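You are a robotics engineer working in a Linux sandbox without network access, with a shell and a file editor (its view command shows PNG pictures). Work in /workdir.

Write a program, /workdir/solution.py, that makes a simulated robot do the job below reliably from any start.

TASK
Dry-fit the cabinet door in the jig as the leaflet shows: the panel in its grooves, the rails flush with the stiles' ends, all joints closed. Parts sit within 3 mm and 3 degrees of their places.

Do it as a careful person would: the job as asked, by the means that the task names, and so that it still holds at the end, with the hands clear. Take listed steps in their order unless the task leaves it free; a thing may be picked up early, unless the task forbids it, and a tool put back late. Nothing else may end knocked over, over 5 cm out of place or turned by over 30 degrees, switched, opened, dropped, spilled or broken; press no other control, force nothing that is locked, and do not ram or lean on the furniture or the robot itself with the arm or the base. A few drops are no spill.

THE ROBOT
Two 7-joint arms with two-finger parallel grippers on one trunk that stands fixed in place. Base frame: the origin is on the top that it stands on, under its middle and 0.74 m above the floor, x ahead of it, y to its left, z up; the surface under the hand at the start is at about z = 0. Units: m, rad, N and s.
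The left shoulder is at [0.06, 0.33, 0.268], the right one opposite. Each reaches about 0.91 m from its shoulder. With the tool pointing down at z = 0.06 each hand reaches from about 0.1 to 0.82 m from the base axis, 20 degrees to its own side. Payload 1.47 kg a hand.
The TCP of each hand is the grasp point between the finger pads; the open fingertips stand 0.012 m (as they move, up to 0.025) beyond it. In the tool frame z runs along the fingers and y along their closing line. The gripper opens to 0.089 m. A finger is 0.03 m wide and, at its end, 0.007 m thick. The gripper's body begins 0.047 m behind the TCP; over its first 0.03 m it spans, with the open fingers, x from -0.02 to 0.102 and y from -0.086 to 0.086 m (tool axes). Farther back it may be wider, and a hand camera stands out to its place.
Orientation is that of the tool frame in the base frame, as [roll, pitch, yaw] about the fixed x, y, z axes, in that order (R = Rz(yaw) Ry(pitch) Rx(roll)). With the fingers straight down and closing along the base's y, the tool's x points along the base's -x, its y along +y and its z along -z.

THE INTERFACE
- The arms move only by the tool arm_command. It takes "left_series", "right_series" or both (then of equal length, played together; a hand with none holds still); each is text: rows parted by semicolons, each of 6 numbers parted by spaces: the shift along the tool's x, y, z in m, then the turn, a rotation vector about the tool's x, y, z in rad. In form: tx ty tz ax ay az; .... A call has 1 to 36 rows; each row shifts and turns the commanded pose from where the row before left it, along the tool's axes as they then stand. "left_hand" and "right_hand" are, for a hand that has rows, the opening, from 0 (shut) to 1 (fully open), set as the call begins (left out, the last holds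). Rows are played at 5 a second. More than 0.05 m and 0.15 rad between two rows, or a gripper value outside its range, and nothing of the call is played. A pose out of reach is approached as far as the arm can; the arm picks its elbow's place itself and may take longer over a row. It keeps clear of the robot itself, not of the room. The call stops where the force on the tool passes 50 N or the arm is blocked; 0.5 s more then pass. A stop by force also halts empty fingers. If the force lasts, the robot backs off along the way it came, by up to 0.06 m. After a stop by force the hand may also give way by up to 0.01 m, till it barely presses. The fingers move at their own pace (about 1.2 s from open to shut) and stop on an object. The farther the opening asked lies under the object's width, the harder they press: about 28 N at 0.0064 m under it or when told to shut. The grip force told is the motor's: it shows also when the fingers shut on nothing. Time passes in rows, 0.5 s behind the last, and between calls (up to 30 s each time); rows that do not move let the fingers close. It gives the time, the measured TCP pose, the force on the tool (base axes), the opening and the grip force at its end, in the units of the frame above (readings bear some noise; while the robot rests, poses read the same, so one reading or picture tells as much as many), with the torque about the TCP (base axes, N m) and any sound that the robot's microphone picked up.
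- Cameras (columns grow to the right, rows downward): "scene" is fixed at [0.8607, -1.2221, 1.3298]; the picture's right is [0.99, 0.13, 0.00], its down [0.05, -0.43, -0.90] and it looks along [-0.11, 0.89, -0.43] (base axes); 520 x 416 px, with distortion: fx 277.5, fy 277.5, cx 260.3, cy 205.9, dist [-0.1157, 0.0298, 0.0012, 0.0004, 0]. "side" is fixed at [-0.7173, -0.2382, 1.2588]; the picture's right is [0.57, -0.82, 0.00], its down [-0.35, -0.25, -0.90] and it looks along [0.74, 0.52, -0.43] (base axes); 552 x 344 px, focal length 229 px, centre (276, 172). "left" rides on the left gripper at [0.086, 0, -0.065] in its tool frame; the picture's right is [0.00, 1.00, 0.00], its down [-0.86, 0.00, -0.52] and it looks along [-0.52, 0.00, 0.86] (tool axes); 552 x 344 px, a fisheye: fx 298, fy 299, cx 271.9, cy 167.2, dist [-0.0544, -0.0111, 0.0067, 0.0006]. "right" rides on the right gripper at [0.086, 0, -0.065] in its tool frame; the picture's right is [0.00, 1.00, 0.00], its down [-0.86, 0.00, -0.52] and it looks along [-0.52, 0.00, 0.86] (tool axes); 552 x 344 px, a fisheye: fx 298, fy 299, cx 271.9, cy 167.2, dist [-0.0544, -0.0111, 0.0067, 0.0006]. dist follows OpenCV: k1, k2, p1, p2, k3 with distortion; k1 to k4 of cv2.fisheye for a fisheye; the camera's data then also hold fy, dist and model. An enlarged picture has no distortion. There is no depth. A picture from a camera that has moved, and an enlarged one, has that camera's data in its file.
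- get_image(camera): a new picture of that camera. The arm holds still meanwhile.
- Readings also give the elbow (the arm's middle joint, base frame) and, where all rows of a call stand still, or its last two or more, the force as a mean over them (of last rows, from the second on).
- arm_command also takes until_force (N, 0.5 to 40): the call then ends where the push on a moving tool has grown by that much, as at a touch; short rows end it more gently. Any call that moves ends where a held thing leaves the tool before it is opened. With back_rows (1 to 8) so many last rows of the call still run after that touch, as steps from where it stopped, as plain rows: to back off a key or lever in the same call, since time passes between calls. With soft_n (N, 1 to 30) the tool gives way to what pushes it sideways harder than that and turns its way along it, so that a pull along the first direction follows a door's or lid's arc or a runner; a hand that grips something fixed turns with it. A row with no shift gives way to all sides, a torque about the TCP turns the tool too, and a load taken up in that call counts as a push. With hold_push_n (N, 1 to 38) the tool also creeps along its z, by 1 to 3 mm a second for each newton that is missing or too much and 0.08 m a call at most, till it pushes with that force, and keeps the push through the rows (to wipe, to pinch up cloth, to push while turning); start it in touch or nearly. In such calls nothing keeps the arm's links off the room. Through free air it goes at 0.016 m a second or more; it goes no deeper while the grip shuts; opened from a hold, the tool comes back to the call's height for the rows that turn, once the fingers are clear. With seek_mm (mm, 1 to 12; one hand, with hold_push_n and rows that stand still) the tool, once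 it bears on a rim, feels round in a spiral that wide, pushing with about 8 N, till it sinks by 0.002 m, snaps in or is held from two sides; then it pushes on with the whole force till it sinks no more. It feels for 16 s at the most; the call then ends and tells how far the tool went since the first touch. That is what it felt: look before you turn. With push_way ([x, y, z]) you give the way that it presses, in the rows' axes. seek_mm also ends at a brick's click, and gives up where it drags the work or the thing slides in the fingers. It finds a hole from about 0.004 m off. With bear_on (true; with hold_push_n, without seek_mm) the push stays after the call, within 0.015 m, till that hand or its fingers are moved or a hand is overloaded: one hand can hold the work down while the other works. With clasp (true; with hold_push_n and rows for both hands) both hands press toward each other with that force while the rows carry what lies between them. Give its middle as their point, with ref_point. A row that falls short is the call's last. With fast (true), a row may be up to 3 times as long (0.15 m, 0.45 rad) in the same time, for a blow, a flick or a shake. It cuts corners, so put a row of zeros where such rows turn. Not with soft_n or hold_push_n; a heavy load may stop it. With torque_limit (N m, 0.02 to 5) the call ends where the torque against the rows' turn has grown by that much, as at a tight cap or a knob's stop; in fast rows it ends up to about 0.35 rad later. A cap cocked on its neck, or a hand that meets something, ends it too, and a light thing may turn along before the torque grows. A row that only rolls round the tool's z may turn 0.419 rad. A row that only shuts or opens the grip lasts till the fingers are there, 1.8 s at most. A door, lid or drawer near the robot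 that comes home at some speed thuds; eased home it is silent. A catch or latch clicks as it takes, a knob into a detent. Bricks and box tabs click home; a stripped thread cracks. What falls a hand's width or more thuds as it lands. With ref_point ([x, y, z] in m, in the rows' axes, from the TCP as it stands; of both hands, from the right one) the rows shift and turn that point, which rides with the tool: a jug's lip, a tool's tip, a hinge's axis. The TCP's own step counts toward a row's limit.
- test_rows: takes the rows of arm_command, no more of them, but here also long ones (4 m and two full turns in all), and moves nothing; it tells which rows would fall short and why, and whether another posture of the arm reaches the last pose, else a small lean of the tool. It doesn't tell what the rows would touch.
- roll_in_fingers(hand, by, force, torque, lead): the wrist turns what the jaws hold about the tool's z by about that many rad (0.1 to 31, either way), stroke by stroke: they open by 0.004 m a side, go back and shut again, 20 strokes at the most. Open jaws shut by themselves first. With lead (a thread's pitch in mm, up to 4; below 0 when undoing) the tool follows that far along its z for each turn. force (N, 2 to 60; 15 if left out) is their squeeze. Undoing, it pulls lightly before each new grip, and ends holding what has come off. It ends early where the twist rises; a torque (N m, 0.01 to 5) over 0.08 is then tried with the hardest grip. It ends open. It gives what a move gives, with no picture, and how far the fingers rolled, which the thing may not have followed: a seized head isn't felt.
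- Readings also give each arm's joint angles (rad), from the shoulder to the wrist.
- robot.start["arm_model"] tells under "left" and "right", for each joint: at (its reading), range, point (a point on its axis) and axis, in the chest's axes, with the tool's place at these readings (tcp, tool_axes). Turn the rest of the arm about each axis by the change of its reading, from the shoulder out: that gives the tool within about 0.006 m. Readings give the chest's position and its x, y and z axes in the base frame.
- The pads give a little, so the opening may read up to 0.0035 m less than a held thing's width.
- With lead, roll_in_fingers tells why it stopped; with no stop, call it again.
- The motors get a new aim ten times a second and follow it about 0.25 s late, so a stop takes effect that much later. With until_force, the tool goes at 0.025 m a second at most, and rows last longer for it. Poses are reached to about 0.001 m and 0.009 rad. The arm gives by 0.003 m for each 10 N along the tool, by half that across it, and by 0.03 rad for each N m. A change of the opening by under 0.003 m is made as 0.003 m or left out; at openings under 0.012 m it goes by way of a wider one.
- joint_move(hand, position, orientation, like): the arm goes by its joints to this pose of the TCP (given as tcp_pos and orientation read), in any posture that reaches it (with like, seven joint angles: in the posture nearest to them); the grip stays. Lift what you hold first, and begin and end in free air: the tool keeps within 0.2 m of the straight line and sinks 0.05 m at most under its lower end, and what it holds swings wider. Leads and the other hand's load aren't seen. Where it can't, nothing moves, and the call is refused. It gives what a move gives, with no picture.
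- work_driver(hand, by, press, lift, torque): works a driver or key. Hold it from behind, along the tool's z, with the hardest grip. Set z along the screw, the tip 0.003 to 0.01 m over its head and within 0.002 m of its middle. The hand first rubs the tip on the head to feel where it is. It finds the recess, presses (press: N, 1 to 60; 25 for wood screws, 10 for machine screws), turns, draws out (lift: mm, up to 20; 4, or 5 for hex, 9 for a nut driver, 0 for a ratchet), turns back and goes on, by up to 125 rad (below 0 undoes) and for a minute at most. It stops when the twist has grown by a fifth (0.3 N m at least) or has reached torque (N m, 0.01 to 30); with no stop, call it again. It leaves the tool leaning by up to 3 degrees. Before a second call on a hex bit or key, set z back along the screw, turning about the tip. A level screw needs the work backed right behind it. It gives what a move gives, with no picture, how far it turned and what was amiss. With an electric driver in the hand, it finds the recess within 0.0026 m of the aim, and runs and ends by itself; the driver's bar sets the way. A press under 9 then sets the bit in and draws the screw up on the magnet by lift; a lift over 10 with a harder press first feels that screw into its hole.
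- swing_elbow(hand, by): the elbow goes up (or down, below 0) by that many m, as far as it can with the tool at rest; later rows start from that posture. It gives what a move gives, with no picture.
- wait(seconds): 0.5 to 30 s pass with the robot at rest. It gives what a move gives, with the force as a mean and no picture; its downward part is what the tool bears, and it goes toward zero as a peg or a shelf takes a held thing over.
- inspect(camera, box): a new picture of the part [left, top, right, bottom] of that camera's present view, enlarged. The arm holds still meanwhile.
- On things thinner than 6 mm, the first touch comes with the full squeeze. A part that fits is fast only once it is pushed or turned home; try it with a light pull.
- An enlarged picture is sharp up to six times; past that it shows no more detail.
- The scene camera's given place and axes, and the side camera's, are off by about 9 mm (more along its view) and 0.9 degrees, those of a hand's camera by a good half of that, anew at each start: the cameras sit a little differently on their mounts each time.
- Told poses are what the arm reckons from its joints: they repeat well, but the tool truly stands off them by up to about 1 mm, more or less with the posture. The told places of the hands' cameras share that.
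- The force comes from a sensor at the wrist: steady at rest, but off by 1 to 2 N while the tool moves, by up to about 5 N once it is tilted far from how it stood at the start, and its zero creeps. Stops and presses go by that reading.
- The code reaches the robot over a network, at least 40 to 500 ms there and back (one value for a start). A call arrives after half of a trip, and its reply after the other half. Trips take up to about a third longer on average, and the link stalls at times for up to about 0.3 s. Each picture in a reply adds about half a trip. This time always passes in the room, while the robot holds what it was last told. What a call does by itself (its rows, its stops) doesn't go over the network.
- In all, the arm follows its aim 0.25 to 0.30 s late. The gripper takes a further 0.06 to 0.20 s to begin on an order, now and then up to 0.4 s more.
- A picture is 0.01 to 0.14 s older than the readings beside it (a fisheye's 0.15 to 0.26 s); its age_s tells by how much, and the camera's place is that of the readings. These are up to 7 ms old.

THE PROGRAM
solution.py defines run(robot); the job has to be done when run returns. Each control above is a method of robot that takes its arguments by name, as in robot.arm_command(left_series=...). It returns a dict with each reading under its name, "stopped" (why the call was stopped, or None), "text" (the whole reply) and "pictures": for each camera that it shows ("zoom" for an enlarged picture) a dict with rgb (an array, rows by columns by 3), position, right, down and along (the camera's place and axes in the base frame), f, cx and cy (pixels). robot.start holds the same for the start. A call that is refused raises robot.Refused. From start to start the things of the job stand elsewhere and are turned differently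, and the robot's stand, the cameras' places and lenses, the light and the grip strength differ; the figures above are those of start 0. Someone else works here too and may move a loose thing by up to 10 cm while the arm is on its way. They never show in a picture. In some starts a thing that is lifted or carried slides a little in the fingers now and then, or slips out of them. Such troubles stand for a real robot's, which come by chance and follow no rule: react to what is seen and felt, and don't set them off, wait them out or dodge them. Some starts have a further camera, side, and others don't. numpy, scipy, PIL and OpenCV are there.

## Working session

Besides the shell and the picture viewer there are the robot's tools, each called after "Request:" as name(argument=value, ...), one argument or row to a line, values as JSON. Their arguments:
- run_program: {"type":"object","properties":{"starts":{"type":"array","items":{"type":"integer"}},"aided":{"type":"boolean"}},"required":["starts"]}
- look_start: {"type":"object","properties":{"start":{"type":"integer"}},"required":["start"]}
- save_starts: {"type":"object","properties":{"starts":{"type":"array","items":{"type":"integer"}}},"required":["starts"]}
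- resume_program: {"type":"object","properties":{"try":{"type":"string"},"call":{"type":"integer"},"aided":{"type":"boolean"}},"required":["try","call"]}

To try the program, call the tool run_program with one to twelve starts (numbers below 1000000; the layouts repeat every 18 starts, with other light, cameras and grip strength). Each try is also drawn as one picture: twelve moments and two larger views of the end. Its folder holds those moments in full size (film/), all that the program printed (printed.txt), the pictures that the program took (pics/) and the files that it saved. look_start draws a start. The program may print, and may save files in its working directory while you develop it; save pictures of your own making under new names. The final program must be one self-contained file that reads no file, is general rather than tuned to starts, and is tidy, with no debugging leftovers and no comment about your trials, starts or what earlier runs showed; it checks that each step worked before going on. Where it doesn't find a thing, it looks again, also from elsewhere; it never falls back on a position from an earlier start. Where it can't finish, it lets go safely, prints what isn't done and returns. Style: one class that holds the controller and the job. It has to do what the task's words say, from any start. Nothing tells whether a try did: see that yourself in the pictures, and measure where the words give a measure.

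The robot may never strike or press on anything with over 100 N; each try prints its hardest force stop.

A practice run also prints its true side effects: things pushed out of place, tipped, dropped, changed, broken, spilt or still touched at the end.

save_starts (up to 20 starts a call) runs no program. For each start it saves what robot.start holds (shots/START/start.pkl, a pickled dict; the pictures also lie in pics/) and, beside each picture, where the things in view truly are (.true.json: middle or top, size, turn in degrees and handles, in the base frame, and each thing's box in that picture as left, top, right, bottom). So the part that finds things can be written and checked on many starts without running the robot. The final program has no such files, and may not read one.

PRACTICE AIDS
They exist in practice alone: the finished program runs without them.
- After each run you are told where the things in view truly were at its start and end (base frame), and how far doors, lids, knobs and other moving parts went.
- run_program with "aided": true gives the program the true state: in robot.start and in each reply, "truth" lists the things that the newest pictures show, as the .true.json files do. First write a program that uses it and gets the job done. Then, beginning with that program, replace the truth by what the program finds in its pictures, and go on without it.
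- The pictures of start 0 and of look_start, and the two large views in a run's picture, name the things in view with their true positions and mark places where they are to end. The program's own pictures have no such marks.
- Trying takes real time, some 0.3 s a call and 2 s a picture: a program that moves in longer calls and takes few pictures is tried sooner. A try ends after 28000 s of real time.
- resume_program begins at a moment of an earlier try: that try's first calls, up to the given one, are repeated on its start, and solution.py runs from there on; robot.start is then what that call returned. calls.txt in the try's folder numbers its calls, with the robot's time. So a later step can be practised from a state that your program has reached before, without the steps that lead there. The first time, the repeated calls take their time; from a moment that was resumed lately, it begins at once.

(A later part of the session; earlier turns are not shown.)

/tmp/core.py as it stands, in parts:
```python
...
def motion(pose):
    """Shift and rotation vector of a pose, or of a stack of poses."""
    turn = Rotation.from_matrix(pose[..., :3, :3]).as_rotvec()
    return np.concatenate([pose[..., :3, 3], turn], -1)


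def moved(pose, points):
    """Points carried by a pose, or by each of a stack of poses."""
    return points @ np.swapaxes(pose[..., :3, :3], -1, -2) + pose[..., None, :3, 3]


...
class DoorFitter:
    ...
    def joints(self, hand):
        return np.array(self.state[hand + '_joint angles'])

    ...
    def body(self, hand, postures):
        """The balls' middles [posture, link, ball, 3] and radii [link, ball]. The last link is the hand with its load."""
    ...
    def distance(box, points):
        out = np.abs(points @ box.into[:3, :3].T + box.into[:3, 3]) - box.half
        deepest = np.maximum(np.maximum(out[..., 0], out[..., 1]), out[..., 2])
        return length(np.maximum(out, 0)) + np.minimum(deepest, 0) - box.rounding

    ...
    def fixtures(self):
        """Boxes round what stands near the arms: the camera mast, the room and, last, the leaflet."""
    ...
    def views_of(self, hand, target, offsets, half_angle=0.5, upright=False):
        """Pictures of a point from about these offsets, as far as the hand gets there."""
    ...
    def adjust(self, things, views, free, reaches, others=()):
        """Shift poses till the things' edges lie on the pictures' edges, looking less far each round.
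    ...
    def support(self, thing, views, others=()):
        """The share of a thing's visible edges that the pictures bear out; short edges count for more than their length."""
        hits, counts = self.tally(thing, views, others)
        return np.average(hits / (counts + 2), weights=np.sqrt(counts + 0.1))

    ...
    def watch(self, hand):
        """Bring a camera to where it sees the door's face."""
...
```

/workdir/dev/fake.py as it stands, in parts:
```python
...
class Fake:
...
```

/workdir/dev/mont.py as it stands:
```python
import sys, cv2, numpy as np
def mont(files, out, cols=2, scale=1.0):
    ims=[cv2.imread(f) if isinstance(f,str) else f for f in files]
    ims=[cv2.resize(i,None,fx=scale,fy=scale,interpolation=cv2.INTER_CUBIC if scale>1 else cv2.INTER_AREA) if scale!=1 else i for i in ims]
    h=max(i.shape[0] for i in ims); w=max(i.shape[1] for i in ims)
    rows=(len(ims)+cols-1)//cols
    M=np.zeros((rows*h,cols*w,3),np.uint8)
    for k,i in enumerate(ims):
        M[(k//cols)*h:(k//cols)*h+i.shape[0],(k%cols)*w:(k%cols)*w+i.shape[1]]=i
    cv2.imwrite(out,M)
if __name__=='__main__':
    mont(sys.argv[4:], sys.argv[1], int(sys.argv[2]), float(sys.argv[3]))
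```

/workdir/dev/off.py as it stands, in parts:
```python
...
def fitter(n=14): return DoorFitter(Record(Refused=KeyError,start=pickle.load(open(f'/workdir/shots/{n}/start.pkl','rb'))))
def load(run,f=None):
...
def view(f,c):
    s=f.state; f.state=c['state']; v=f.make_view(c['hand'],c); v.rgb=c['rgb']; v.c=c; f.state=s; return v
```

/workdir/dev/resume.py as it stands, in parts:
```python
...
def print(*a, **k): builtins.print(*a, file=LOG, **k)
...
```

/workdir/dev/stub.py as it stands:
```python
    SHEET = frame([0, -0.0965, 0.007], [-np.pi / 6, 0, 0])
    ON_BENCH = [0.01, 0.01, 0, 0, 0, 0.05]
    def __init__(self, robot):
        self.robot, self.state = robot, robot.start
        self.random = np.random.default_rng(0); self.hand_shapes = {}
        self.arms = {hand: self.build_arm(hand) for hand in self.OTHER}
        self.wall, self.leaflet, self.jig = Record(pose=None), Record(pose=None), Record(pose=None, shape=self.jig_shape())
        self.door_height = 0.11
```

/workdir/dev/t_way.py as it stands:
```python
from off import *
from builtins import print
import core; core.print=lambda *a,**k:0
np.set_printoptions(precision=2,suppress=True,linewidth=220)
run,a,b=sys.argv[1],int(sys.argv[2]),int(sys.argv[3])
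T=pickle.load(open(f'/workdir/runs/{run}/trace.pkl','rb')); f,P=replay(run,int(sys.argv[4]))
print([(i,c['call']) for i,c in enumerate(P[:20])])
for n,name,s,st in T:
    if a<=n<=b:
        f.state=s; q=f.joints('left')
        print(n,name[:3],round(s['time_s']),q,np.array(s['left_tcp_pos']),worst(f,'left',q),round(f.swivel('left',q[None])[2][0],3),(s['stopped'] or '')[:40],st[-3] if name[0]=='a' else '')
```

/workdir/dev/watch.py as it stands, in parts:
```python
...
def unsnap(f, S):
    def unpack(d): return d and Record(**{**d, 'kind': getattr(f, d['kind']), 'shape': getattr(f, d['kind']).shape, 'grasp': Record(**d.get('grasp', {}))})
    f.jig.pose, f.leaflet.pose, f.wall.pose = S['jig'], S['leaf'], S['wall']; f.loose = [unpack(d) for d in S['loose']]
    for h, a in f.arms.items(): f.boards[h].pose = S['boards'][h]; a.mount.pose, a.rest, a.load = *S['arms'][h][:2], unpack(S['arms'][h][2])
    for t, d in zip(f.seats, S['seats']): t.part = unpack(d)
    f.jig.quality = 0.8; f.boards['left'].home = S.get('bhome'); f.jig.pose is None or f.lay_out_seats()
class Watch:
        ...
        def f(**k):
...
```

View /tmp/m.png

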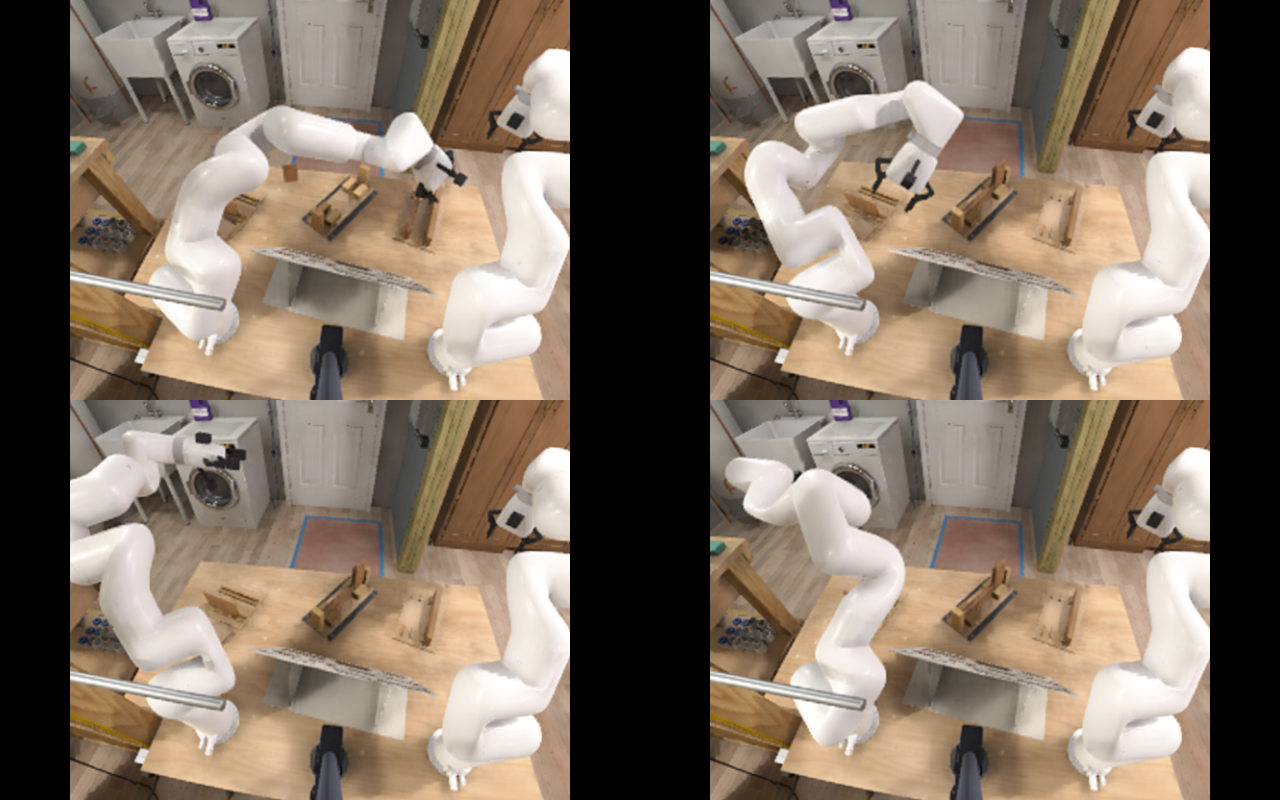

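```bash
cd /workdir && cat > dev/t_wall2.py <<'E'
from off import *
from builtins import print
import os,core; core.print=lambda *a,**k:0
np.set_printoptions(precision=1,suppress=True,linewidth=200)
from multiprocessing import Pool
def job(run):
    cache=f'/tmp/wall_{run}.pkl'
    if not os.path.exists(cache):
        P=pickle.load(open(f'runs/{run}/pics.pkl','rb'))
        if len([c for c in P[:9] if 'find_wall' in c['stack']])!=3: return [run,'skip']
        pickle.dump((P[:9],P[9]['snap'],P[6]['snap']),open(cache,'wb'))
    P,S,S6=pickle.load(open(cache,'rb')); f=fitter(); out=[run[-3:],int(run.split('start')[1])%18]
    V=[view(f,c) for c in P]
    for leaf,per,reaches in ((0,0,()),(0,0,(8,6,6,4,4,3,3,2,2,2)),(1,0,(8,6,6,4,4,3,3,2,2,2)),(1,.3,(8,6,6,4,4,3,3,2,2,2))):
        unsnap(f,S6); f.wall.pose=S['wall']; m=f.arms['right'].mount
        for v in V: v.pose=np.eye(4)
        things=[f.jig,f.wall]+[f.leaflet]*leaf
        f.adjust(things,V,[*((t,f.ON_BENCH) for t in things),(m,f.ON_MOUNT)]+[(v,per*f.IN_VIEW) for v in V if per],reaches,[f.leaflet]*(1-leaf))
        a=moved(f.wall.pose,np.array([[0,-.19,0],[0,-.375,0]]))*1000
        out+=[np.r_[a[0,0],(a[1,1]-145+50)%100-50,1000*motion(f.wall.pose)[5]],round(float(f.support(f.wall,V,[f.jig,f.leaflet])),2)]
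    return out
runs=['052_start360','052_start363']+[os.path.basename(r) for r in sorted(glob.glob('/workdir/runs/050_*')+glob.glob('/workdir/runs/049_*')+glob.glob('/workdir/runs/045_*'))]
R=[]
for run in runs:
    o=job(run); print(*o,flush=True)
    if len(o)>3: R.append(o[2::2])
R=np.array(R); print('mean',R.mean(0).tolist()); print('std',R.std(0)); print('max',np.abs(R-R.mean(0)).max(0))
E
(dev/py dev/t_wall2.py > /tmp/wall2.txt 2>&1 &)
```

```text
(no output)
```

Request:
resume_program(
  try="051_start363",
  call=403,
)

```text
start 363: the program ran to its end; ended at 928 s after 0 calls; force stops 0; side effects: pressed on rag rail with the arm or base; picture: runs/054_start363/film.png
truly, at the start (base frame, m): 
truly, at the end (base frame, m): door jig middle [0.524, 0.01, 0.055], turned 146.0 degrees; grooved stile middle [0.524, 0.01, 0.049], turned 146.0 degrees; tenoned rail middle [0.356, 0.414, 0.014], turned 152.0 degrees; tenoned rail middle [0.6, -0.041, 0.115], turned 146.0 degrees; thin door panel middle [0.434, 0.436, 0.056], turned 73.0 degrees; grooved stile middle [0.497, -0.323, 0.038], turned 163.0 degrees; rail board middle [0.477, 0.423, 0.012], turned 73.0 degrees; stile board middle [0.508, -0.289, 0.011], turned 73.0 degrees; leaflet middle [0.2, -0.006, 0.133], turned 83.0 degrees
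927.7 [-1.08, 1.276, 2.075, 2.047, -0.974, 2.257, -1.131] [0.3993, 0.308, 0.2532] None ['stops so far: 1']
```

```bash
cd /workdir; cat /tmp/wall2.txt | cut -c1-150
```

```text
360 0 [  5.6  11.1 -17.9] 0.7 [ 0.4  0.8 -1.1] 0.81 [ 0.4  0.8 -1.1] 0.81 [ 0.2  1.2 -1.5] 0.81
363 3 [-1.1  0.2 -1. ] 0.76 [-1.6 -0.2 -0.2] 0.75 [-1.8 -0.3 -0.1] 0.75 [-1.4  0.  -0.5] 0.78
312 6 [ 0.9  2.2 -2.7] 0.69 [-0.4 -0.2 -0. ] 0.76 [-0.4 -0.4  0.1] 0.75 [-0.9  0.8 -0. ] 0.79
313 7 [-2.2 -3.3  2.4] 0.65 [-1.5 -1.5 -0.5] 0.68 [-1.7 -1.6 -0.1] 0.69 [-1.8 -2.   0.7] 0.7
314 8 [-2.  -5.8  3.3] 0.5 [-0.6 -0.4  0.1] 0.78 [-0.6 -0.6  0.3] 0.78 [-0.9 -0.1  0.2] 0.79
315 9 [ 0.8  2.5 -3.5] 0.71 [ 0.2  1.1 -1.4] 0.77 [ 0.2  1.2 -1.6] 0.77 [ 0.1  1.6 -1.5] 0.8
316 10 [-0.7 -1.7 -0.7] 0.63 [-0.9 -1.3 -0.3] 0.67 [-1.2 -1.7  0.4] 0.68 [-1.2 -1.9  0.4] 0.68
317 11 [ 0.3  1.8 -1.4] 0.71 [ 0.1  1.8 -1. ] 0.73 [-0.1  1.3 -0.5] 0.73 [-0.7  0.1  1.6] 0.76
318 12 [ 1.4  6.4 -8.8] 0.7 [-0.7  2.2 -1.7] 0.78 [-0.7  2.4 -2. ] 0.79 [-0.9  2.8 -1.5] 0.81
319 13 [ 0.7 -0.1 -3.7] 0.68 [-0.1 -2.3 -0.8] 0.74 [-0.1 -2.3 -0.8] 0.74 [ 0.3 -0.7 -2.8] 0.77
320 14 [-1.  -2.2 -0.2] 0.61 [-0.1  0.4 -3.4] 0.67 [-1.  -0.6 -1.8] 0.67 [-0.8 -0.4 -0.9] 0.71
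321 15 [-1.7  3.9 -4.6] 0.55 [-2.8  2.  -1.3] 0.7 [-3.   1.9 -0.9] 0.7 [-2.7  2.3 -1.2] 0.75
322 16 [-0.9  1.5 -1.8] 0.71 [-1.1  1.7 -1.4] 0.76 [-1.4  1.6 -1.1] 0.75 [-1.1  2.2 -1.3] 0.8
323 17 [-1.8 -0.8 -1.3] 0.68 [-2.2 -1.4 -0. ] 0.74 [-2.3 -1.5  0.1] 0.74 [-2.2 -1.8  0.3] 0.76
332 8 [-1.4 -2.4  1.8] 0.62 [-0.2  1.1 -2.5] 0.73 [-0.2  1.4 -2.7] 0.74 [-0.3  1.  -2.3] 0.75
333 9 [-0.9 -1.   1.1] 0.63 [-0.5  0.8 -1.6] 0.7 [-0.5  0.8 -1.5] 0.7 [-0.7  0.2 -0.7] 0.73
334 10 [  1.2   6.5 -10.6] 0.65 [-1.3  0.8 -1. ] 0.75 [-1.3  0.8 -1. ] 0.75 [-1.2  1.1 -1.7] 0.77
335 11 [-1.6 -0.8  1. ] 0.67 [-0.9  0.8 -1.3] 0.72 [-0.9  0.8 -1.3] 0.71 [-0.8  1.1 -1.8] 0.74
336 12 [-4.3 -3.2  6.3] 0.61 [-2.3  1.7 -1. ] 0.77 [-2.3  1.9 -1. ] 0.77 [-2.2  2.  -1. ] 0.79
337 13 [-6.7 -7.2 12.2] 0.57 [-3.4  1.  -0.5] 0.71 [-3.5  1.2 -0.5] 0.72 [-3.2  0.3 -0.3] 0.73
338 14 [-0.1  2.1 -4.7] 0.74 [-0.7  1.1 -3.1] 0.77 [-0.8  1.  -3. ] 0.77 [-0.8  1.4 -2.8] 0.79
339 15 [ 1.5  5.  -8.9] 0.65 [-0.5  1.2 -2. ] 0.75 [-0.4  1.5 -2.4] 0.74 [-0.5  1.9 -2.2] 0.76
340 16 [-2.9 -1.5  0.2] 0.64 [-2.3  1.  -1.7] 0.71 [-2.5  1.2 -1.5] 0.71 [-2.6  1.7 -1.3] 0.76
341 17 [ 1.   3.6 -6.6] 0.66 [-1.  -0.7  0.5] 0.72 [-1.  -0.8  0.7] 0.72 [-0.8  0.1 -0.2] 0.75
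342 0 [ 0.6  5.5 -7.7] 0.63 [-0.9  1.3 -1. ] 0.75 [-0.9  1.3 -1. ] 0.75 [-1.1  1.5 -1.3] 0.77
343 1 [ 0.3  0.6 -3.4] 0.75 [-0.4 -0.5 -1.2] 0.75 [-0.4 -0.5 -1.2] 0.75 [-0.4 -0.1 -1.5] 0.77
344 2 [-0.9  0.7 -1.2] 0.71 [-1.2  0.2 -0.5] 0.71 [-1.2  0.1 -0.5] 0.71 [-0.7  1.4 -2. ] 0.74
345 3 [-2.6 -4.5  3. ] 0.56 [-1.2 -0.5 -2.6] 0.73 [-1.2 -0.4 -2.6] 0.72 [-1.1  0.1 -2.2] 0.77
346 4 [-1.6  1.1 -3.2] 0.72 [-2.   0.4 -2.4] 0.73 [-2.   0.4 -2.4] 0.73 [-1.7  1.2 -3. ] 0.77
347 5 [-3.  -1.8  3.1] 0.62 [-1.8  0.5 -1. ] 0.73 [-1.8  0.6 -1.2] 0.73 [-1.8  0.6 -0.7] 0.77
348 6 [  1.1   7.  -10.5] 0.64 [-1.2  1.  -1.1] 0.75 [-1.3  0.9 -0.9] 0.74 [-1.2  1.5 -1.2] 0.76
349 7 [-0.4  0.1 -1.5] 0.76 [-0.9 -0.8 -0.4] 0.78 [-1.1 -0.9 -0.2] 0.77 [-1.1 -0.5 -0.2] 0.8
350 8 [-0.5  3.7 -5.6] 0.66 [-1.7 -0.2  0. ] 0.72 [-1.7 -0.2 -0.1] 0.72 [-1.9  0.4 -0.6] 0.73
351 9 [-2.7  2.1 -0.9] 0.68 [-2.9  1.8 -0.8] 0.71 [-3.1  1.6 -0.5] 0.71 [-2.6  1.9 -0.8] 0.73
mean [[-0.7578253218151697, 0.920597306195766, -2.298139808831589], [-1.1443794299544665, 0.43092693034347046, -1.1241921513610682], [-1.2205805311811
std [[2.1 3.8 5.4]
 [0.9 1.1 0.9]
 [0.9 1.2 0.9]
 [0.8 1.2 1. ]]
max [[ 6.3 10.2 15.7]
 [ 2.3  2.8  2.3]
 [ 2.3  2.7  2. ]
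 [ 2.   2.6  2.6]]
```

```bash
cd /workdir
python3 - <<'E'
calls=[l.split() for l in open('/workdir/runs/051_start363/calls.txt')]
t=[float(c[1]) for c in calls]
for a,b in ((45,136),(262,405)):
    print(' '.join((f'\n{c[0]}:' if c[3]=='inspect' else '')+f"{c[3][0]}{t[i]-t[i-1]:.1f}" for i,c in enumerate(calls) if a<=int(c[0])<=b))
E
cat src/30_look.py | sed -n 14,49p; grep -n "def find_missing_parts" -A48 src/45_find.py; grep -n "def examine" -A22 src/45_find.py
```

```text
a3.2 s1.0 a2.1 s1.0 a2.1 s1.0 a1.8 s1.0 a2.0 s1.0 a4.8 s1.0 a4.4 a4.9 a8.4 a2.3 a2.9 s1.1 a3.3 s1.0 s1.0 w1.1 
67:i0.2 a4.5 s1.1 a4.1 s1.0 a5.2 w1.1 
74:i0.1 a3.0 w1.2 
77:i0.1 a8.6 a2.3 s1.0 a2.1 s1.1 a2.1 s1.0 a2.3 s1.1 a1.7 s1.0 w1.1 
90:i0.2 a7.3 s1.1 w1.2 
94:i0.1 a2.4 s1.0 a1.4 s1.0 a1.4 s1.0 a1.7 s1.1 a1.8 s1.0 a1.8 s1.0 a1.8 s1.0 a3.0 s1.0 a7.0 w1.2 
113:i0.1 a7.7 w1.2 
116:i0.1 a5.4 a1.5 s1.1 a1.4 s1.0 a1.3 s1.1 a1.3 s1.1 a1.3 s1.0 a1.7 s1.1 a1.9 s1.0 a2.5 s1.1 a1.2 w1.1 
136:i0.1

262:i0.1 
263:i0.3 a5.5 a4.3 a6.0 a3.4 s1.0 a2.2 s1.0 a1.9 s1.0 a1.7 s1.1 a1.5 s1.0 w1.2 
278:i0.1 a3.0 s1.0 a2.0 s1.0 a1.8 s1.0 a4.4 a3.9 w1.2 
288:i0.1 a6.8 a2.1 s1.0 a1.4 s1.0 a1.4 s1.0 a1.4 s1.0 a1.3 s1.1 a1.3 s1.0 a1.6 s1.0 a1.7 s1.1 a1.5 s1.0 a1.5 s1.0 a1.1 s1.0 w1.2 
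313:i0.1 a26.0 s1.1 a2.3 s1.0 a2.2 s1.0 a1.9 s1.0 a1.8 s1.0 a1.3 s1.0 a0.9 w1.2 
328:i0.1 a1.6 w1.1 a6.9 a2.4 a3.5 a6.3 a1.5 a4.1 s1.0 a2.4 s2.7 a2.4 a2.8 s1.0 a5.0 a5.5 a1.7 a0.9 a9.0 a6.4 w1.1 
350:i0.1 a3.9 w1.1 
353:i0.2 a6.0 a1.9 s1.1 a1.6 s1.0 a1.5 s1.0 a1.7 s1.1 a1.9 s1.0 a3.2 w1.1 
367:i0.2 a9.3 s1.0 a2.9 s1.0 a7.5 a5.4 a3.8 s1.0 a2.4 s1.0 a2.3 s1.0 a2.8 s1.0 a1.7 w1.2 
384:i0.1 a9.7 s1.0 a3.1 s1.1 a6.6 a7.1 s1.0 a2.8 s1.0 a2.2 s1.0 a2.3 s1.0 a2.3 s1.1 a2.3 s1.0 a1.1 s1.0 w1.1 
405:i0.1
    def aim(self, hand, target, offsets, upright=False):
        """Bring a camera to target + the first offset that it can reach, facing the target. Returns whether it could.

        With upright the camera leads on the far side of the hand, so that views from all round also roll it round.
        """
        now = self.joints(hand)
        for offset in offsets:
            ray = unit(-offset)
            across = unit(np.cross([1e-3, 0, 1], ray))
            facing = frame(target + offset, np.c_[np.cross(across, ray), across, ray])
            best, least = None, np.inf
            for roll in np.arange(-3, 5) * np.pi / 4:
                tool = facing @ frame(turn=[0, 0, roll]) @ frame(turn=[0, 0.33, 0]) @ frame([-0.086, 0, 0.065])
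                posture, cost = self.posture_for(hand, tool)
                if posture is not None:
                    cost += 3 * abs(roll) if upright else length(posture - now)
                    best, least = (posture, cost) if cost < least else (best, least)
            if best is not None:
                self.travel(hand, best)
                return True
        return False

    def change_of_view(self):
        """A turn about the vertical, so that each new look after a failure is from somewhere else."""
        return frame(turn=[0, 0, 0.55 * np.sin(1.9 * self.relooks)])[:3, :3]

    def views_of(self, hand, target, offsets, half_angle=0.5, upright=False):
        """Pictures of a point from about these offsets, as far as the hand gets there."""
        views, spreads = [], np.array([0, 0.1, 0.1, 0.15, 0.15, 0.2, 0.2, 0.25, 0.3, 0.3, 0.4, 0.4])
        for offset in np.array(offsets) @ self.change_of_view():
            near = offset + self.random.normal(0, length(offset), (12, 3)) * [1, 1, 0.4] * spreads[:, None]
            if self.aim(hand, np.array(target, float), near, upright):
                views.append(self.picture(hand, target, half_angle))
        if len(views) < min(2, len(offsets) - 1):
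            raise RuntimeError(f'the {hand} hand cannot get its camera into place')
        return views
168:    def find_missing_parts(self):
169-        """Look for parts that are not accounted for: where one was last seen, then all over the bench."""
170-        places = [(0.49, 0.37), (0.5, -0.25), (0.5, 0.05), (0.36, 0.3), (0.36, -0.3), (0.56, 0.46), (0.56, -0.4), (0.36, 0)]
171-        bench = self.wall.pose[:2, 3] - [0, 0.52]
172-        if self.last_seen is not None:
173-            places.insert(0, np.clip(self.last_seen - bench, (0.36, -0.4), (0.56, 0.46)))
174-            places.sort(key=lambda place: length(bench + place - self.last_seen))
175-        for place in places:
176-            if len(self.loose + self.fitted) < len(self.seats):
177-                self.survey(bench + place, with_board=abs(place[1]) > 0.2)
178-
179-    def examine(self, part):
180-        """Take a close look at a loose part from three sides, above all for where its groove is."""
181-        hand, middle = 'left' if part.pose[1, 3] > 0.05 else 'right', part.pose[:3, 3]
182-        self.park(self.OTHER[hand])
183-        views = self.views_of(hand, middle, [(0, -0.19, 0.29), (0.17, 0, 0.3), (0, 0.19, 0.29)],
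184-                              half_angle=0.18 + length(part.kind.size))
185-        before = part.pose  #D
186-        self.settle(part, views, (12, 8, 6, 4, 3, 2, 2), 60)
187-        print('   examine', part.kind.name, round(part.quality, 2), mm(inverse(before) @ part.pose))  #D
188-        if part.quality < 0.45:
189-            self.forget(part)
190-            raise RuntimeError(f'the {part.kind.name} is no longer where it was')
191-
192-    def forget(self, part):
193-        self.loose, self.last_seen = [other for other in self.loose if other is not part], part.pose[:2, 3]
179:    def examine(self, part):
180-        """Take a close look at a loose part from three sides, above all for where its groove is."""
181-        hand, middle = 'left' if part.pose[1, 3] > 0.05 else 'right', part.pose[:3, 3]
182-        self.park(self.OTHER[hand])
183-        views = self.views_of(hand, middle, [(0, -0.19, 0.29), (0.17, 0, 0.3), (0, 0.19, 0.29)],
184-                              half_angle=0.18 + length(part.kind.size))
185-        before = part.pose  #D
186-        self.settle(part, views, (12, 8, 6, 4, 3, 2, 2), 60)
187-        print('   examine', part.kind.name, round(part.quality, 2), mm(inverse(before) @ part.pose))  #D
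188-        if part.quality < 0.45:
189-            self.forget(part)
190-            raise RuntimeError(f'the {part.kind.name} is no longer where it was')
191-
192-    def forget(self, part):
193-        self.loose, self.last_seen = [other for other in self.loose if other is not part], part.pose[:2, 3]
```

```bash
cd /workdir && dev/py dev/t_way.py 050_start340 1150 1172 30 | tail -n +2 | cut -c1-150; cat > dev/t_views.py <<'E'
from off import *
import core as S
from fake import Fake
from builtins import print
S.print=lambda *a,**k:0
np.set_printoptions(precision=2,suppress=True,linewidth=200)
exec(open('/workdir/dev/watch.py').read().split('class Watch')[0])
def job(n):
    E=pickle.load(open('/workdir/runs/052_start363/end.pkl','rb'))
    r=Fake(3,S,.05); r.rng=np.random.default_rng(n); f=r.f=S.DoorFitter(r); f.state=r.st=E['state']; unsnap(f,E['snap']); f.random=np.random.default_rng(n); f.picture=lambda *a:1; f.door_height=.16
    tr=f.travel; out=[]
    def travel(h,goal):
        q=f.joints(h); r.trace=[]; c=r.calls
        try: tr(h,goal)
        finally:
            Q=np.array(r.trace); m,rad=f.body('left',Q); g=(f.distance(f.fixtures()[2],m)-rad).min(2); k=g.min(1).argmin()
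            out.append(g.min())
            if g.min()<.016: print(n,q[:3],goal[:3],'link',g[k].argmin(),round(1000*g.min()),Q[k,:3],r.calls-c,flush=True)
    f.travel=travel; t=time.time()
    for i in range(2):
        try:
            f.views_of('left',[.49,.37,0],OFFS); f.views_of('left',[.356,.414,.014]+f.random.normal(0,.03,3)*[1,1,0],[(0,-.19,.29),(.17,0,.3),(0,.19,.29)])
        except RuntimeError as e: print(n,e)
    print(n,'min',np.sort(np.round(np.array(out)*1000))[:4],'calls',r.calls,round(time.time()-t),flush=True)
OFFS=[(0.03,0.24,0.43),(0.2,0,0.43),(0,-0.22,0.43),(-0.13,0,0.45)]
for n in sys.argv[1:]: job(int(n))
E
grep -n "def survey" -A12 src/45_find.py
```

```text
1151 arm 2695 [-0.4   0.52  1.06  1.62 -0.12  2.41 -1.61] [0.32 0.21 0.31] [(6, 'column', 0.055), (2, 'rod', 0.06)] 0.105  travel
1152 arm 2698 [-0.6   0.47  1.37  1.7  -0.3   2.3  -2.08] [0.33 0.22 0.32] [(6, 'column', 0.018), (2, 'rod', 0.06)] 0.083  travel
1153 swi 2699 [-0.62  0.53  1.42  1.7  -0.32  2.32 -2.02] [0.33 0.22 0.32] [(6, 'column', 0.019), (2, 'rod', 0.06)] 0.087  
1154 arm 2702 [-0.97  0.48  1.78  1.74 -0.47  2.08 -2.13] [0.38 0.22 0.33] [(6, 'column', 0.058), (2, 'rod', 0.06)] 0.074  travel
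1155 swi 2703 [-0.95  0.54  1.79  1.73 -0.5   2.1  -2.09] [0.38 0.22 0.33] [(6, 'column', 0.058), (2, 'rod', 0.06)] 0.08  
1156 arm 2705 [-1.18  0.56  2.04  1.75 -0.65  1.97 -1.92] [0.42 0.23 0.37] [(2, 'rod', 0.06), (2, 'head', 0.06)] 0.09  travel
1157 wai 2707 [-1.17  0.56  2.04  1.75 -0.65  1.97 -1.92] [0.42 0.23 0.37] [(2, 'rod', 0.06), (2, 'head', 0.06)] 0.09  
1159 arm 2722 [-1.34  0.32  2.08  1.54 -0.6   2.02 -1.37] [0.44 0.25 0.44] [(1, 'rod', 0.038), (2, 'rod', 0.06)] 0.067  travel
1160 arm 2724 [-1.4   0.13  1.94  1.5  -0.67  2.09 -1.23] [0.44 0.31 0.46] [(1, 'rod', 0.023), (2, 'rod', 0.06)] 0.046  travel
1161 arm 2726 [-1.46 -0.04  1.77  1.48 -0.68  2.09 -1.21] [0.44 0.37 0.47] [(1, 'rod', 0.016), (2, 'rod', 0.06)] 0.032  travel
1162 arm 2730 [-1.88 -0.34  1.53  1.34 -0.74  2.19 -1.  ] [0.34 0.51 0.57] [(1, 'rod', 0.047), (2, 'rod', 0.06)] 0.049  travel
1163 arm 2733 [-1.67 -0.18  1.41  1.27 -0.66  2.17 -1.05] [0.36 0.52 0.56] [(1, 'rod', 0.022), (2, 'rod', 0.06)] 0.023  travel
1164 arm 2735 [-1.57  0.03  1.42  1.27 -0.54  2.11 -1.15] [0.4  0.52 0.51] [(1, 'rod', 0.017), (2, 'rod', 0.06)] 0.014  travel
1165 arm 2739 [-1.14  0.56  1.31  1.35 -0.44  2.17 -1.23] [0.45 0.45 0.35] [(2, 'rod', 0.06), (2, 'head', 0.06)] 0.072  travel
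1166 arm 2742 [-0.94  0.74  1.28  1.43 -0.48  2.32 -1.45] [0.43 0.4  0.29] [(2, 'rod', 0.06), (2, 'head', 0.06)] 0.092  travel
1167 swi 2743 [-0.92  0.71  1.24  1.43 -0.46  2.3  -1.47] [0.43 0.4  0.29] [(2, 'rod', 0.06), (2, 'head', 0.06)] 0.091  
1168 arm 2744 [-0.8   0.82  1.19  1.46 -0.38  2.42 -1.5 ] [0.4  0.36 0.27] [(2, 'rod', 0.06), (2, 'head', 0.06)] 0.104  travel
1169 swi 2746 [-0.78  0.79  1.14  1.46 -0.37  2.41 -1.54] [0.4  0.36 0.27] [(2, 'rod', 0.06), (2, 'head', 0.06)] 0.104  
1170 arm 2748 [-0.69  0.88  1.06  1.47 -0.22  2.43 -1.45] [0.39 0.32 0.25] [(2, 'rod', 0.06), (2, 'head', 0.06)] 0.111  travel
1171 swi 2749 [-0.67  0.84  1.01  1.47 -0.21  2.42 -1.49] [0.39 0.32 0.25] [(2, 'rod', 0.06), (2, 'head', 0.06)] 0.11  
1172 arm 2751 [-0.6   0.9   0.93  1.45 -0.07  2.42 -1.37] [0.39 0.3  0.24] [(6, 'loose', 0.057), (2, 'rod', 0.06)] 0.112  travel
154:    def survey(self, middle, with_board):
155-        """Look over a piece of the bench from four sides; forget what is no longer there and note what is."""
156-        hand, side = ('left', 1) if middle[1] > 0.1 else ('right', -1)
157-        self.park(self.OTHER[hand])
158-        views = self.views_of(hand, [*middle, 0.03], half_angle=0.55, offsets=[
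159-            (0.03, 0.21 * side, 0.4), (0.22, 0, 0.4), (0.01, -0.22 * side, 0.4), (-0.13, -0.04 * side, 0.44)])
160-        self.loose = [part for part in self.loose if length(part.pose[:2, 3] - middle) > 0.2]
161-        if with_board:
162-            self.find_board(hand, views)
163-        wanted = [self.stile, self.stile, self.panel, self.rail, self.rail]
164-        for part in self.loose + self.fitted:
165-            del wanted[[kind is part.kind for kind in wanted].index(True)]
166-        self.find_parts(views, wanted)
```

```bash
cd /workdir
sed -i 's/^OFFS=.*/OFFS=[(0.03,0.21,0.43),(0.22,0,0.43),(0.01,-0.22,0.43),(-0.13,-0.04,0.47)]/' dev/t_views.py; (dev/py dev/t_views.py $(seq 0 2 40) > /tmp/v0.txt 2>&1 &); (dev/py dev/t_views.py $(seq 1 2 41) > /tmp/v1.txt 2>&1 &)
```

```text
(no output)
```

Request:
resume_program(
  try="051_start363",
  call=366,
)

```text
start 363: the program ran to its end; ended at 833 s after 0 calls; force stops 0; side effects: pressed on rag rail with the arm or base; picture: runs/055_start363/film.png
truly, at the start (base frame, m): 
truly, at the end (base frame, m): door jig middle [0.524, 0.01, 0.055], turned 146.0 degrees; grooved stile middle [0.524, 0.01, 0.049], turned 146.0 degrees; tenoned rail middle [0.356, 0.414, 0.014], turned 152.0 degrees; tenoned rail middle [0.6, -0.041, 0.115], turned 146.0 degrees; thin door panel middle [0.434, 0.436, 0.056], turned 73.0 degrees; grooved stile middle [0.497, -0.323, 0.038], turned 163.0 degrees; leaflet middle [0.2, -0.006, 0.133], turned 83.0 degrees; stile board middle [0.508, -0.289, 0.011], turned 73.0 degrees; rail board middle [0.477, 0.423, 0.012], turned 73.0 degrees
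833.4 [-1.011, 0.276, 1.939, 1.95, -0.677, 2.032, 2.588] [0.369, 0.2098, 0.3225] None ['stops so far: 1']
```

```bash
cd /workdir; cat /tmp/v0.txt /tmp/v1.txt | cut -c1-150
```

```text
0 min [45. 47. 51. 54.] calls 69 11
2 min [26. 41. 50. 53.] calls 76 13
4 min [26. 26. 43. 43.] calls 68 12
6 min [26. 44. 54. 57.] calls 72 12
8 min [50. 53. 53. 56.] calls 73 12
10 min [25. 39. 49. 52.] calls 67 12
12 min [44. 47. 55. 58.] calls 70 12
14 min [48. 50. 52. 55.] calls 67 10
16 min [28. 42. 53. 56.] calls 71 12
18 min [27. 45. 59. 60.] calls 64 11
20 min [27. 42. 53. 55.] calls 72 12
22 min [26. 44. 52. 55.] calls 68 12
24 min [50. 59. 59. 61.] calls 65 10
26 min [22. 26. 26. 28.] calls 62 12
28 min [56. 59. 59. 60.] calls 70 10
30 min [28. 49. 49. 52.] calls 67 10
32 min [52. 55. 57. 60.] calls 66 11
34 min [52. 55. 55. 58.] calls 64 10
36 min [53. 57. 58. 58.] calls 66 10
38 min [26. 26. 44. 44.] calls 70 12
40 min [26. 43. 53. 56.] calls 69 13
1 min [48. 51. 54. 56.] calls 69 10
3 min [26. 45. 54. 56.] calls 75 11
5 min [51. 56. 56. 59.] calls 70 11
7 min [53. 53. 56. 56.] calls 66 11
9 min [27. 40. 53. 56.] calls 65 12
11 min [25. 26. 42. 44.] calls 73 13
13 min [27. 45. 49. 54.] calls 71 11
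15 min [55. 56. 57. 58.] calls 69 11
17 min [26. 33. 35. 43.] calls 59 13
19 min [46. 46. 49. 49.] calls 72 12
21 min [27. 47. 47. 50.] calls 71 12
23 min [26. 26. 38. 40.] calls 61 13
25 min [54. 55. 57. 58.] calls 63 11
27 min [26. 48. 58. 61.] calls 71 12
29 min [27. 44. 54. 57.] calls 72 12
31 min [27. 45. 49. 52.] calls 65 11
33 min [49. 52. 52. 54.] calls 69 11
35 min [26. 45. 52. 55.] calls 67 10
37 min [48. 51. 59. 62.] calls 67 10
39 min [55. 58. 62. 64.] calls 72 11
41 min [27. 44. 50. 54.] calls 71 13
```

```bash
cd /workdir; grep -n "drag\|second rail\|examine rail" runs/052_start363/log.txt | cut -c1-160; sed -i 's/st\[-3\] if name\[0\]==.a. else ..)/">".join(st[-4:-1]) if name[0]=="a" else "")/' dev/t_way.py; dev/py dev/t_way.py 052_start363 318 372 45 | tail -n +2| grep -v ' swi \| wai ' | cut -c1-175; grep -n "def drag" -A48 src/60_handle.py
```

```text
23:<32><33><34>   examine rail 0.84 [0.2 1.0 0.2|3 3 -4]
37:<47><48><49>   examine rail 0.79 [-1.1 -2.0 -0.5|-4 -4 -6]
38:323 second rail None None
39:   drag left rail [0.361 0.41  0.015] to [0.31 0.44] -0.0 2 [ 0.3 -0.5 -0.9] 0.056 6
42:   dragged None [0.2, -0.4, 2.9] [-0.02, 0.03, 0.02] [2.4 1.1 1.1|-0 0 -4]
45:<55><56><57>   examine rail 0.72 [-0.1 0.1 -0.3|-5 0 7]
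46:461 second rail l w57 o[83] t[0 4 6] lean15 c10 r w19 o[45] t[ 0  0 17] lean0 c2
61:   check second rail 0.76 [0.1 -0.2 -0.5|1 -7 0]
73:   check second rail 0.78 [0.0 -0.2 -0.1|0 -0 0]
86:   check second rail 0.78 [0.4 0.0 -0.0|-0 -0 0]
90:   check second rail 0.84 [0.2 -0.0 -0.0|0 0 0]
318 arm 678 [-0.04  0.84 -1.53  1.93  0.91  2.29 -2.12] [0.29 0.58 0.22] [(6, 'loose', 0.057), (2, 'rod', 0.06)] 0.118  aim>travel>follow
320 arm 681 [ 0.09  0.84 -1.59  1.95  0.97  2.17 -2.47] [0.32 0.59 0.21] [(6, 'loose', 0.059), (2, 'rod', 0.06)] 0.116  aim>travel>follow
324 arm 708 [ 0.36  0.96 -1.7   2.01  1.36  2.07 -2.07] [0.44 0.57 0.21] [(2, 'rod', 0.06), (2, 'head', 0.06)] 0.124  touch_down>travel>follow
326 arm 712 [ 0.67  0.96 -1.78  2.14  1.58  1.85 -1.39] [0.52 0.52 0.23] [(2, 'rod', 0.06), (2, 'head', 0.06)] 0.126  touch_down>travel>follow
328 arm 715 [ 0.9   1.01 -1.9   2.26  1.68  1.76 -0.73] [0.53 0.48 0.25] [(1, 'leaflet', 0.052), (2, 'mast', 0.06)] 0.131  touch_down>travel>follow
330 arm 718 [ 1.09  1.   -2.02  2.39  1.59  1.7  -0.14] [0.5  0.45 0.25] [(2, 'rod', 0.06), (2, 'head', 0.06)] 0.131  touch_down>travel>follow
332 arm 721 [ 1.21  1.03 -2.13  2.49  1.39  1.77  0.28] [0.44 0.43 0.23] [(2, 'rod', 0.06), (2, 'head', 0.06)] 0.13  touch_down>travel>follow
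334 arm 723 [ 1.26  1.03 -2.2   2.56  1.18  1.83  0.43] [0.37 0.41 0.21] [(2, 'rod', 0.06), (2, 'head', 0.06)] 0.129  touch_down>travel>follow
336 arm 725 [ 1.31  0.98 -2.23  2.57  1.09  1.8   0.45] [0.36 0.41 0.21] [(2, 'rod', 0.06), (2, 'head', 0.06)] 0.129  touch_down>travel>follow
340 arm 729 [ 1.31  0.98 -2.23  2.57  1.09  1.8   0.46] [0.36 0.41 0.21] [(2, 'rod', 0.06), (2, 'head', 0.06)] 0.129  drag>touch_down>grip
342 arm 737 [ 1.12  0.87 -1.69  2.72  1.44  1.48  0.23] [0.36 0.41 0.06] [(6, 'loose', -0.086), (5, 'loose', -0.035)] 0.098  drag>touch_down>feel
343 arm 739 [ 1.11  0.87 -1.67  2.72  1.45  1.47  0.22] [0.36 0.41 0.05] [(6, 'loose', -0.091), (5, 'loose', -0.039)] 0.098 stopped in row 7 (left hand): the force  drag>touch
345 arm 744 [ 0.97  0.85 -1.71  2.77  1.34  1.48  0.06] [0.31 0.44 0.05] [(6, 'loose', -0.092), (5, 'loose', -0.042)] 0.092  <genexpr>>rescue>drag
346 arm 750 [ 1.17  0.98 -2.19  2.68  1.05  1.77  0.25] [0.31 0.44 0.17] [(6, 'loose', 0.026), (2, 'rod', 0.06)] 0.119  clear_hands>rise>feel
347 arm 751 [ 1.18  0.99 -2.19  2.68  1.05  1.77  0.25] [0.31 0.44 0.17] [(6, 'loose', 0.026), (2, 'rod', 0.06)] 0.12  fill>clear_hands>grip
348 arm 757 [ 0.81  0.85 -1.96  2.31  0.66  2.05  0.79] [0.26 0.46 0.21] [(6, 'loose', 0.056), (2, 'rod', 0.06)] 0.126  park>travel>follow
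350 arm 762 [ 0.32  0.85 -1.42  2.08  0.27  2.38  0.99] [0.21 0.45 0.25] [(6, 'stud', 0.059), (2, 'rod', 0.06)] 0.135  park>travel>follow
352 arm 765 [ 0.05  0.87 -1.1   1.94 -0.07  2.4   0.77] [0.18 0.51 0.26] [(6, 'loose', 0.058), (2, 'rod', 0.06)] 0.148  park>travel>follow
354 arm 768 [-0.12  0.84 -0.84  1.82 -0.37  2.39  0.51] [0.18 0.57 0.28] [(4, 'loose', 0.056), (2, 'rod', 0.06)] 0.147  park>travel>follow
356 arm 775 [-0.25  0.53 -0.19  1.37 -0.29  1.45 -0.12] [0.55 0.63 0.22] [(2, 'rod', 0.06), (2, 'head', 0.06)] 0.086  park>travel>follow
357 arm 778 [-0.27  0.42 -0.01  1.31  0.01  1.42 -0.15] [0.63 0.49 0.29] [(2, 'rod', 0.06), (2, 'head', 0.06)] 0.081  park>travel>follow
358 arm 779 [-0.27  0.42 -0.01  1.3   0.01  1.42 -0.15] [0.63 0.49 0.29] [(2, 'rod', 0.06), (2, 'head', 0.06)] 0.08  fill>clear_hands>grip
359 arm 788 [-0.63  0.54  0.28  1.12  1.19  1.82  1.6 ] [0.64 0.34 0.49] [(2, 'rod', 0.06), (2, 'head', 0.06)] 0.076  aim>travel>follow
360 arm 794 [-0.65  0.61 -0.04  0.83  0.12  2.28  2.28] [0.44 0.6  0.35] [(2, 'rod', 0.06), (2, 'head', 0.06)] 0.047  aim>travel>follow
363 arm 799 [-0.12  0.49  0.31  1.07 -0.45  2.12  1.54] [0.54 0.38 0.35] [(2, 'rod', 0.06), (2, 'head', 0.06)] 0.068  aim>travel>follow
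366 arm 807 [-0.01  0.69  0.76  1.64 -0.3   2.42  1.06] [0.33 0.21 0.24] [(6, 'loose', 0.056), (6, 'leaflet', 0.057)] 0.125  aim>travel>follow
367 arm 809 [-0.03  0.6   0.96  1.78 -0.55  2.38  0.82] [0.33 0.21 0.25] [(6, 'door', 0.057), (2, 'rod', 0.06)] 0.118  aim>travel>follow
369 arm 811 [-0.1   0.52  1.16  1.86 -0.72  2.25  0.85] [0.36 0.19 0.25] [(6, 'door', 0.059), (2, 'rod', 0.06)] 0.099  aim>travel>follow
371 arm 814 [-0.2   0.46  1.33  1.91 -0.79  2.1   0.98] [0.37 0.15 0.26] [(2, 'rod', 0.06), (2, 'head', 0.06)] 0.08  aim>travel>follow
271:    def drag(self, part, stroke):
272-        """Draw a part along under the fingertips. Returns whether there was a stroke for that."""
273-        if stroke:
274-            hand, first, push = stroke.hand, stroke.tools[0], 9 if np.abs(part.pose[2, :3]).max() > 0.9988 else 5
275-            self.touch_down(part, stroke)
276-            self.play(hand, frame((self.tool(hand) - first)[:3, 3]) @ np.array([first] * 3 + stroke.tools), 0.006,
277-                      hold_push_n=push, push_way=(-first[2, :3]).tolist())
278-            print('   dragged', self.state['stopped'], self.state[hand + '_contact_force'], self.state[hand + '_torque'], mm(inverse(stroke.tools[-1]) @ self.tool(hand)))  #D
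279-            part.pose, self.last_seen = stroke.goal, stroke.goal[:2, 3]
280-        return bool(stroke)
281-
282-    def behind(self, part, way):
283-        """Tool poses, with opening and cost, that set a fingertip behind the panel's edge where there is room."""
284-        ahead, rim = unit((way[-1] - way[0])[:3, 3]), moved(part.pose, part.shape.points * [1, 0, 1])
285-        rim = rim[((rim - part.pose[:3, 3]) @ ahead < 0) & (np.abs(np.cross(rim - part.pose[:3, 3], ahead)[:, 2]) < 0.04)]
286-        tips = np.vstack([point * [1, 1, 0] + np.arange(0.0015, max(point[2] - 0.003, 0.002), 0.002)[:, None] * [0, 0, 1]
287-                          for point in rim])
288-        room = np.min([self.depth(thing.shape, moved(inverse(thing.pose), tips + along * ahead))
289-                       for thing in self.things(part) for along in np.arange(-0.015, 0.07, 0.01)], 0)
290-        aside = np.abs(np.cross(tips - part.pose[:3, 3], ahead)[:, 2])
291-        costs = aside + 30 * np.maximum(0.007 - room, 0) + 0.1 * tips[:, 2]
292-        for tilt, span in ((0, 0), (0.4, 0.08)) if costs.min() < 0.05 else ():
293-            for tool, opening, cost in self.fingertips(frame(tips[costs.argmin()], np.cross([0, 0, tilt], ahead)), span):
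294-                tool = tool @ frame([0, np.copysign(opening / 2, tool[:3, 1] @ ahead), 0])
295-                over_bench = self.room_between(self.hand_shape(opening), tool, [self.bench]) > 0
296-                for back in np.arange(0.006, 0.045, 0.003) if over_bench else ():
297-                    down = [frame([0, 0, height] - back * ahead) @ tool for height in (0.04, 0.01, 0)]
298-                    if self.room_between(self.hand_shape(opening), down, [part]) > 0.003:
299-                        yield down[-1], opening, 2 * cost
300-                        break
301-
302-    def nudge(self, part, ways):
303-        """Push the panel by its edge off what props it up, along one of these ways. Returns whether one could be taken."""
304-        stroke = self.first_stroke(part, ways, partial(self.behind, part))
305-        if stroke:
306-            self.touch_down(part, stroke)
307-            self.play(stroke.hand, stroke.tools[:1])
308-            self.feel(stroke.hand, stroke.tools[1:], force=5)
309-            print('   nudged', self.state['stopped'], mm(inverse(stroke.tools[-1]) @ self.tool(stroke.hand)))  #D
310-            self.last_seen = stroke.goal[:2, 3]
311-        return bool(stroke)
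312-
313-    def tolls(self, part, poses):
314-        """What it costs to slide a flat part through each of these poses: dear past other things and close to the robot."""
315-        plan = np.zeros((400, 800), np.float32)
316-        for thing in self.things(part):
317-            cells = np.int32(moved(thing.pose, thing.shape.corners)[:, 1::-1] / 0.0025 + [400, 0])
318-            cv2.fillConvexPoly(plan, cv2.convexHull(cells), 300)
319-        cells = np.int32(moved(poses, part.shape.points[::5]) / 0.0025 + [0, 400, 0])
```

```bash
cd /workdir && cat > solution.py <<'E'
def run(robot):
    s = robot.start
    print(s['time_s'], s['left_joint angles'], s['left_tcp_pos'], s['left_orientation'], s['left_elbow'], s.get('stopped'), [l[:200] for l in s['text'].split('\n') if 'lean' in l or 'stop' in l or 'elbow' in l and 'right' not in l])
E
python3 - <<'E'
calls=[l.split() for l in open('/workdir/runs/051_start363/calls.txt')]
t=[float(c[1]) for c in calls]
for a,b in ((328,350),(463,483)):
    print(' '.join(f"{c[0]}{c[3][0]}{t[i]-t[i-1]:.1f}" for i,c in enumerate(calls) if a<=int(c[0])<=b))
import glob
n=0
for p in sorted(glob.glob('/workdir/runs/05[012]_*/calls.txt')+glob.glob('/workdir/runs/04[459]_*/calls.txt')):
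    calls=[l.split() for l in open(p)]; t=[float(c[1]) for c in calls]
    L=[(c[0],round(t[i]-t[i-1],1)) for i,c in enumerate(calls) if c[3]=='swing_elbow' and t[i]-t[i-1]>1.9]
    n+=sum(c[3]=='swing_elbow' for c in calls)
    if L: print(p[14:26],L)
print(n)
E
```

```text
328i0.1 329a1.6 330w1.1 331a6.9 332a2.4 333a3.5 334a6.3 335a1.5 336a4.1 337s1.0 338a2.4 339s2.7 340a2.4 341a2.8 342s1.0 343a5.0 344a5.5 345a1.7 346a0.9 347a9.0 348a6.4 349w1.1 350i0.1
463i0.2 464a1.5 465w1.2 466a6.9 467a2.4 468a3.2 469a6.0 470a1.9 471a7.4 472s1.0 473a2.6 474s1.1 475a2.3 476s1.1 477a4.1 478a5.4 479a0.9 480a8.9 481a6.7 482w1.1 483i0.2
051_start363 [('339', 2.7)]
10982
```

Request:
resume_program(
  try="051_start363",
  call=339,
)

```text
start 363: the program ran to its end; ended at 768 s after 0 calls; force stops 0; side effects: pressed on rag rail with the arm or base; picture: runs/056_start363/film.png
truly, at the start (base frame, m): 
truly, at the end (base frame, m): door jig middle [0.524, 0.01, 0.055], turned 146.0 degrees; grooved stile middle [0.524, 0.01, 0.049], turned 146.0 degrees; tenoned rail middle [0.356, 0.414, 0.014], turned 152.0 degrees; tenoned rail middle [0.6, -0.041, 0.115], turned 146.0 degrees; thin door panel middle [0.434, 0.436, 0.056], turned 73.0 degrees; grooved stile middle [0.497, -0.323, 0.038], turned 163.0 degrees; stile board middle [0.508, -0.289, 0.011], turned 73.0 degrees; rail board middle [0.477, 0.423, 0.012], turned 73.0 degrees
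768.2 [0.915, -0.066, -1.595, 2.066, -0.344, 2.107, 1.527] [0.1805, 0.5386, 0.2815] [-2.091, -0.199, 2.065] [0.0888, 0.3779, 0.5599] stopped (left hand): the arm was blocked (upper arm on something outside); the commanded pose is now the measured one ['left_elbow: [0.0888, 0.3779, 0.5599]', 'the left upper arm leant on something, up to 474 N', 'stops so far: 1', 'stopped (left hand): the arm was blocked (upper arm on something outside); the commanded pose is now the measured one']
```

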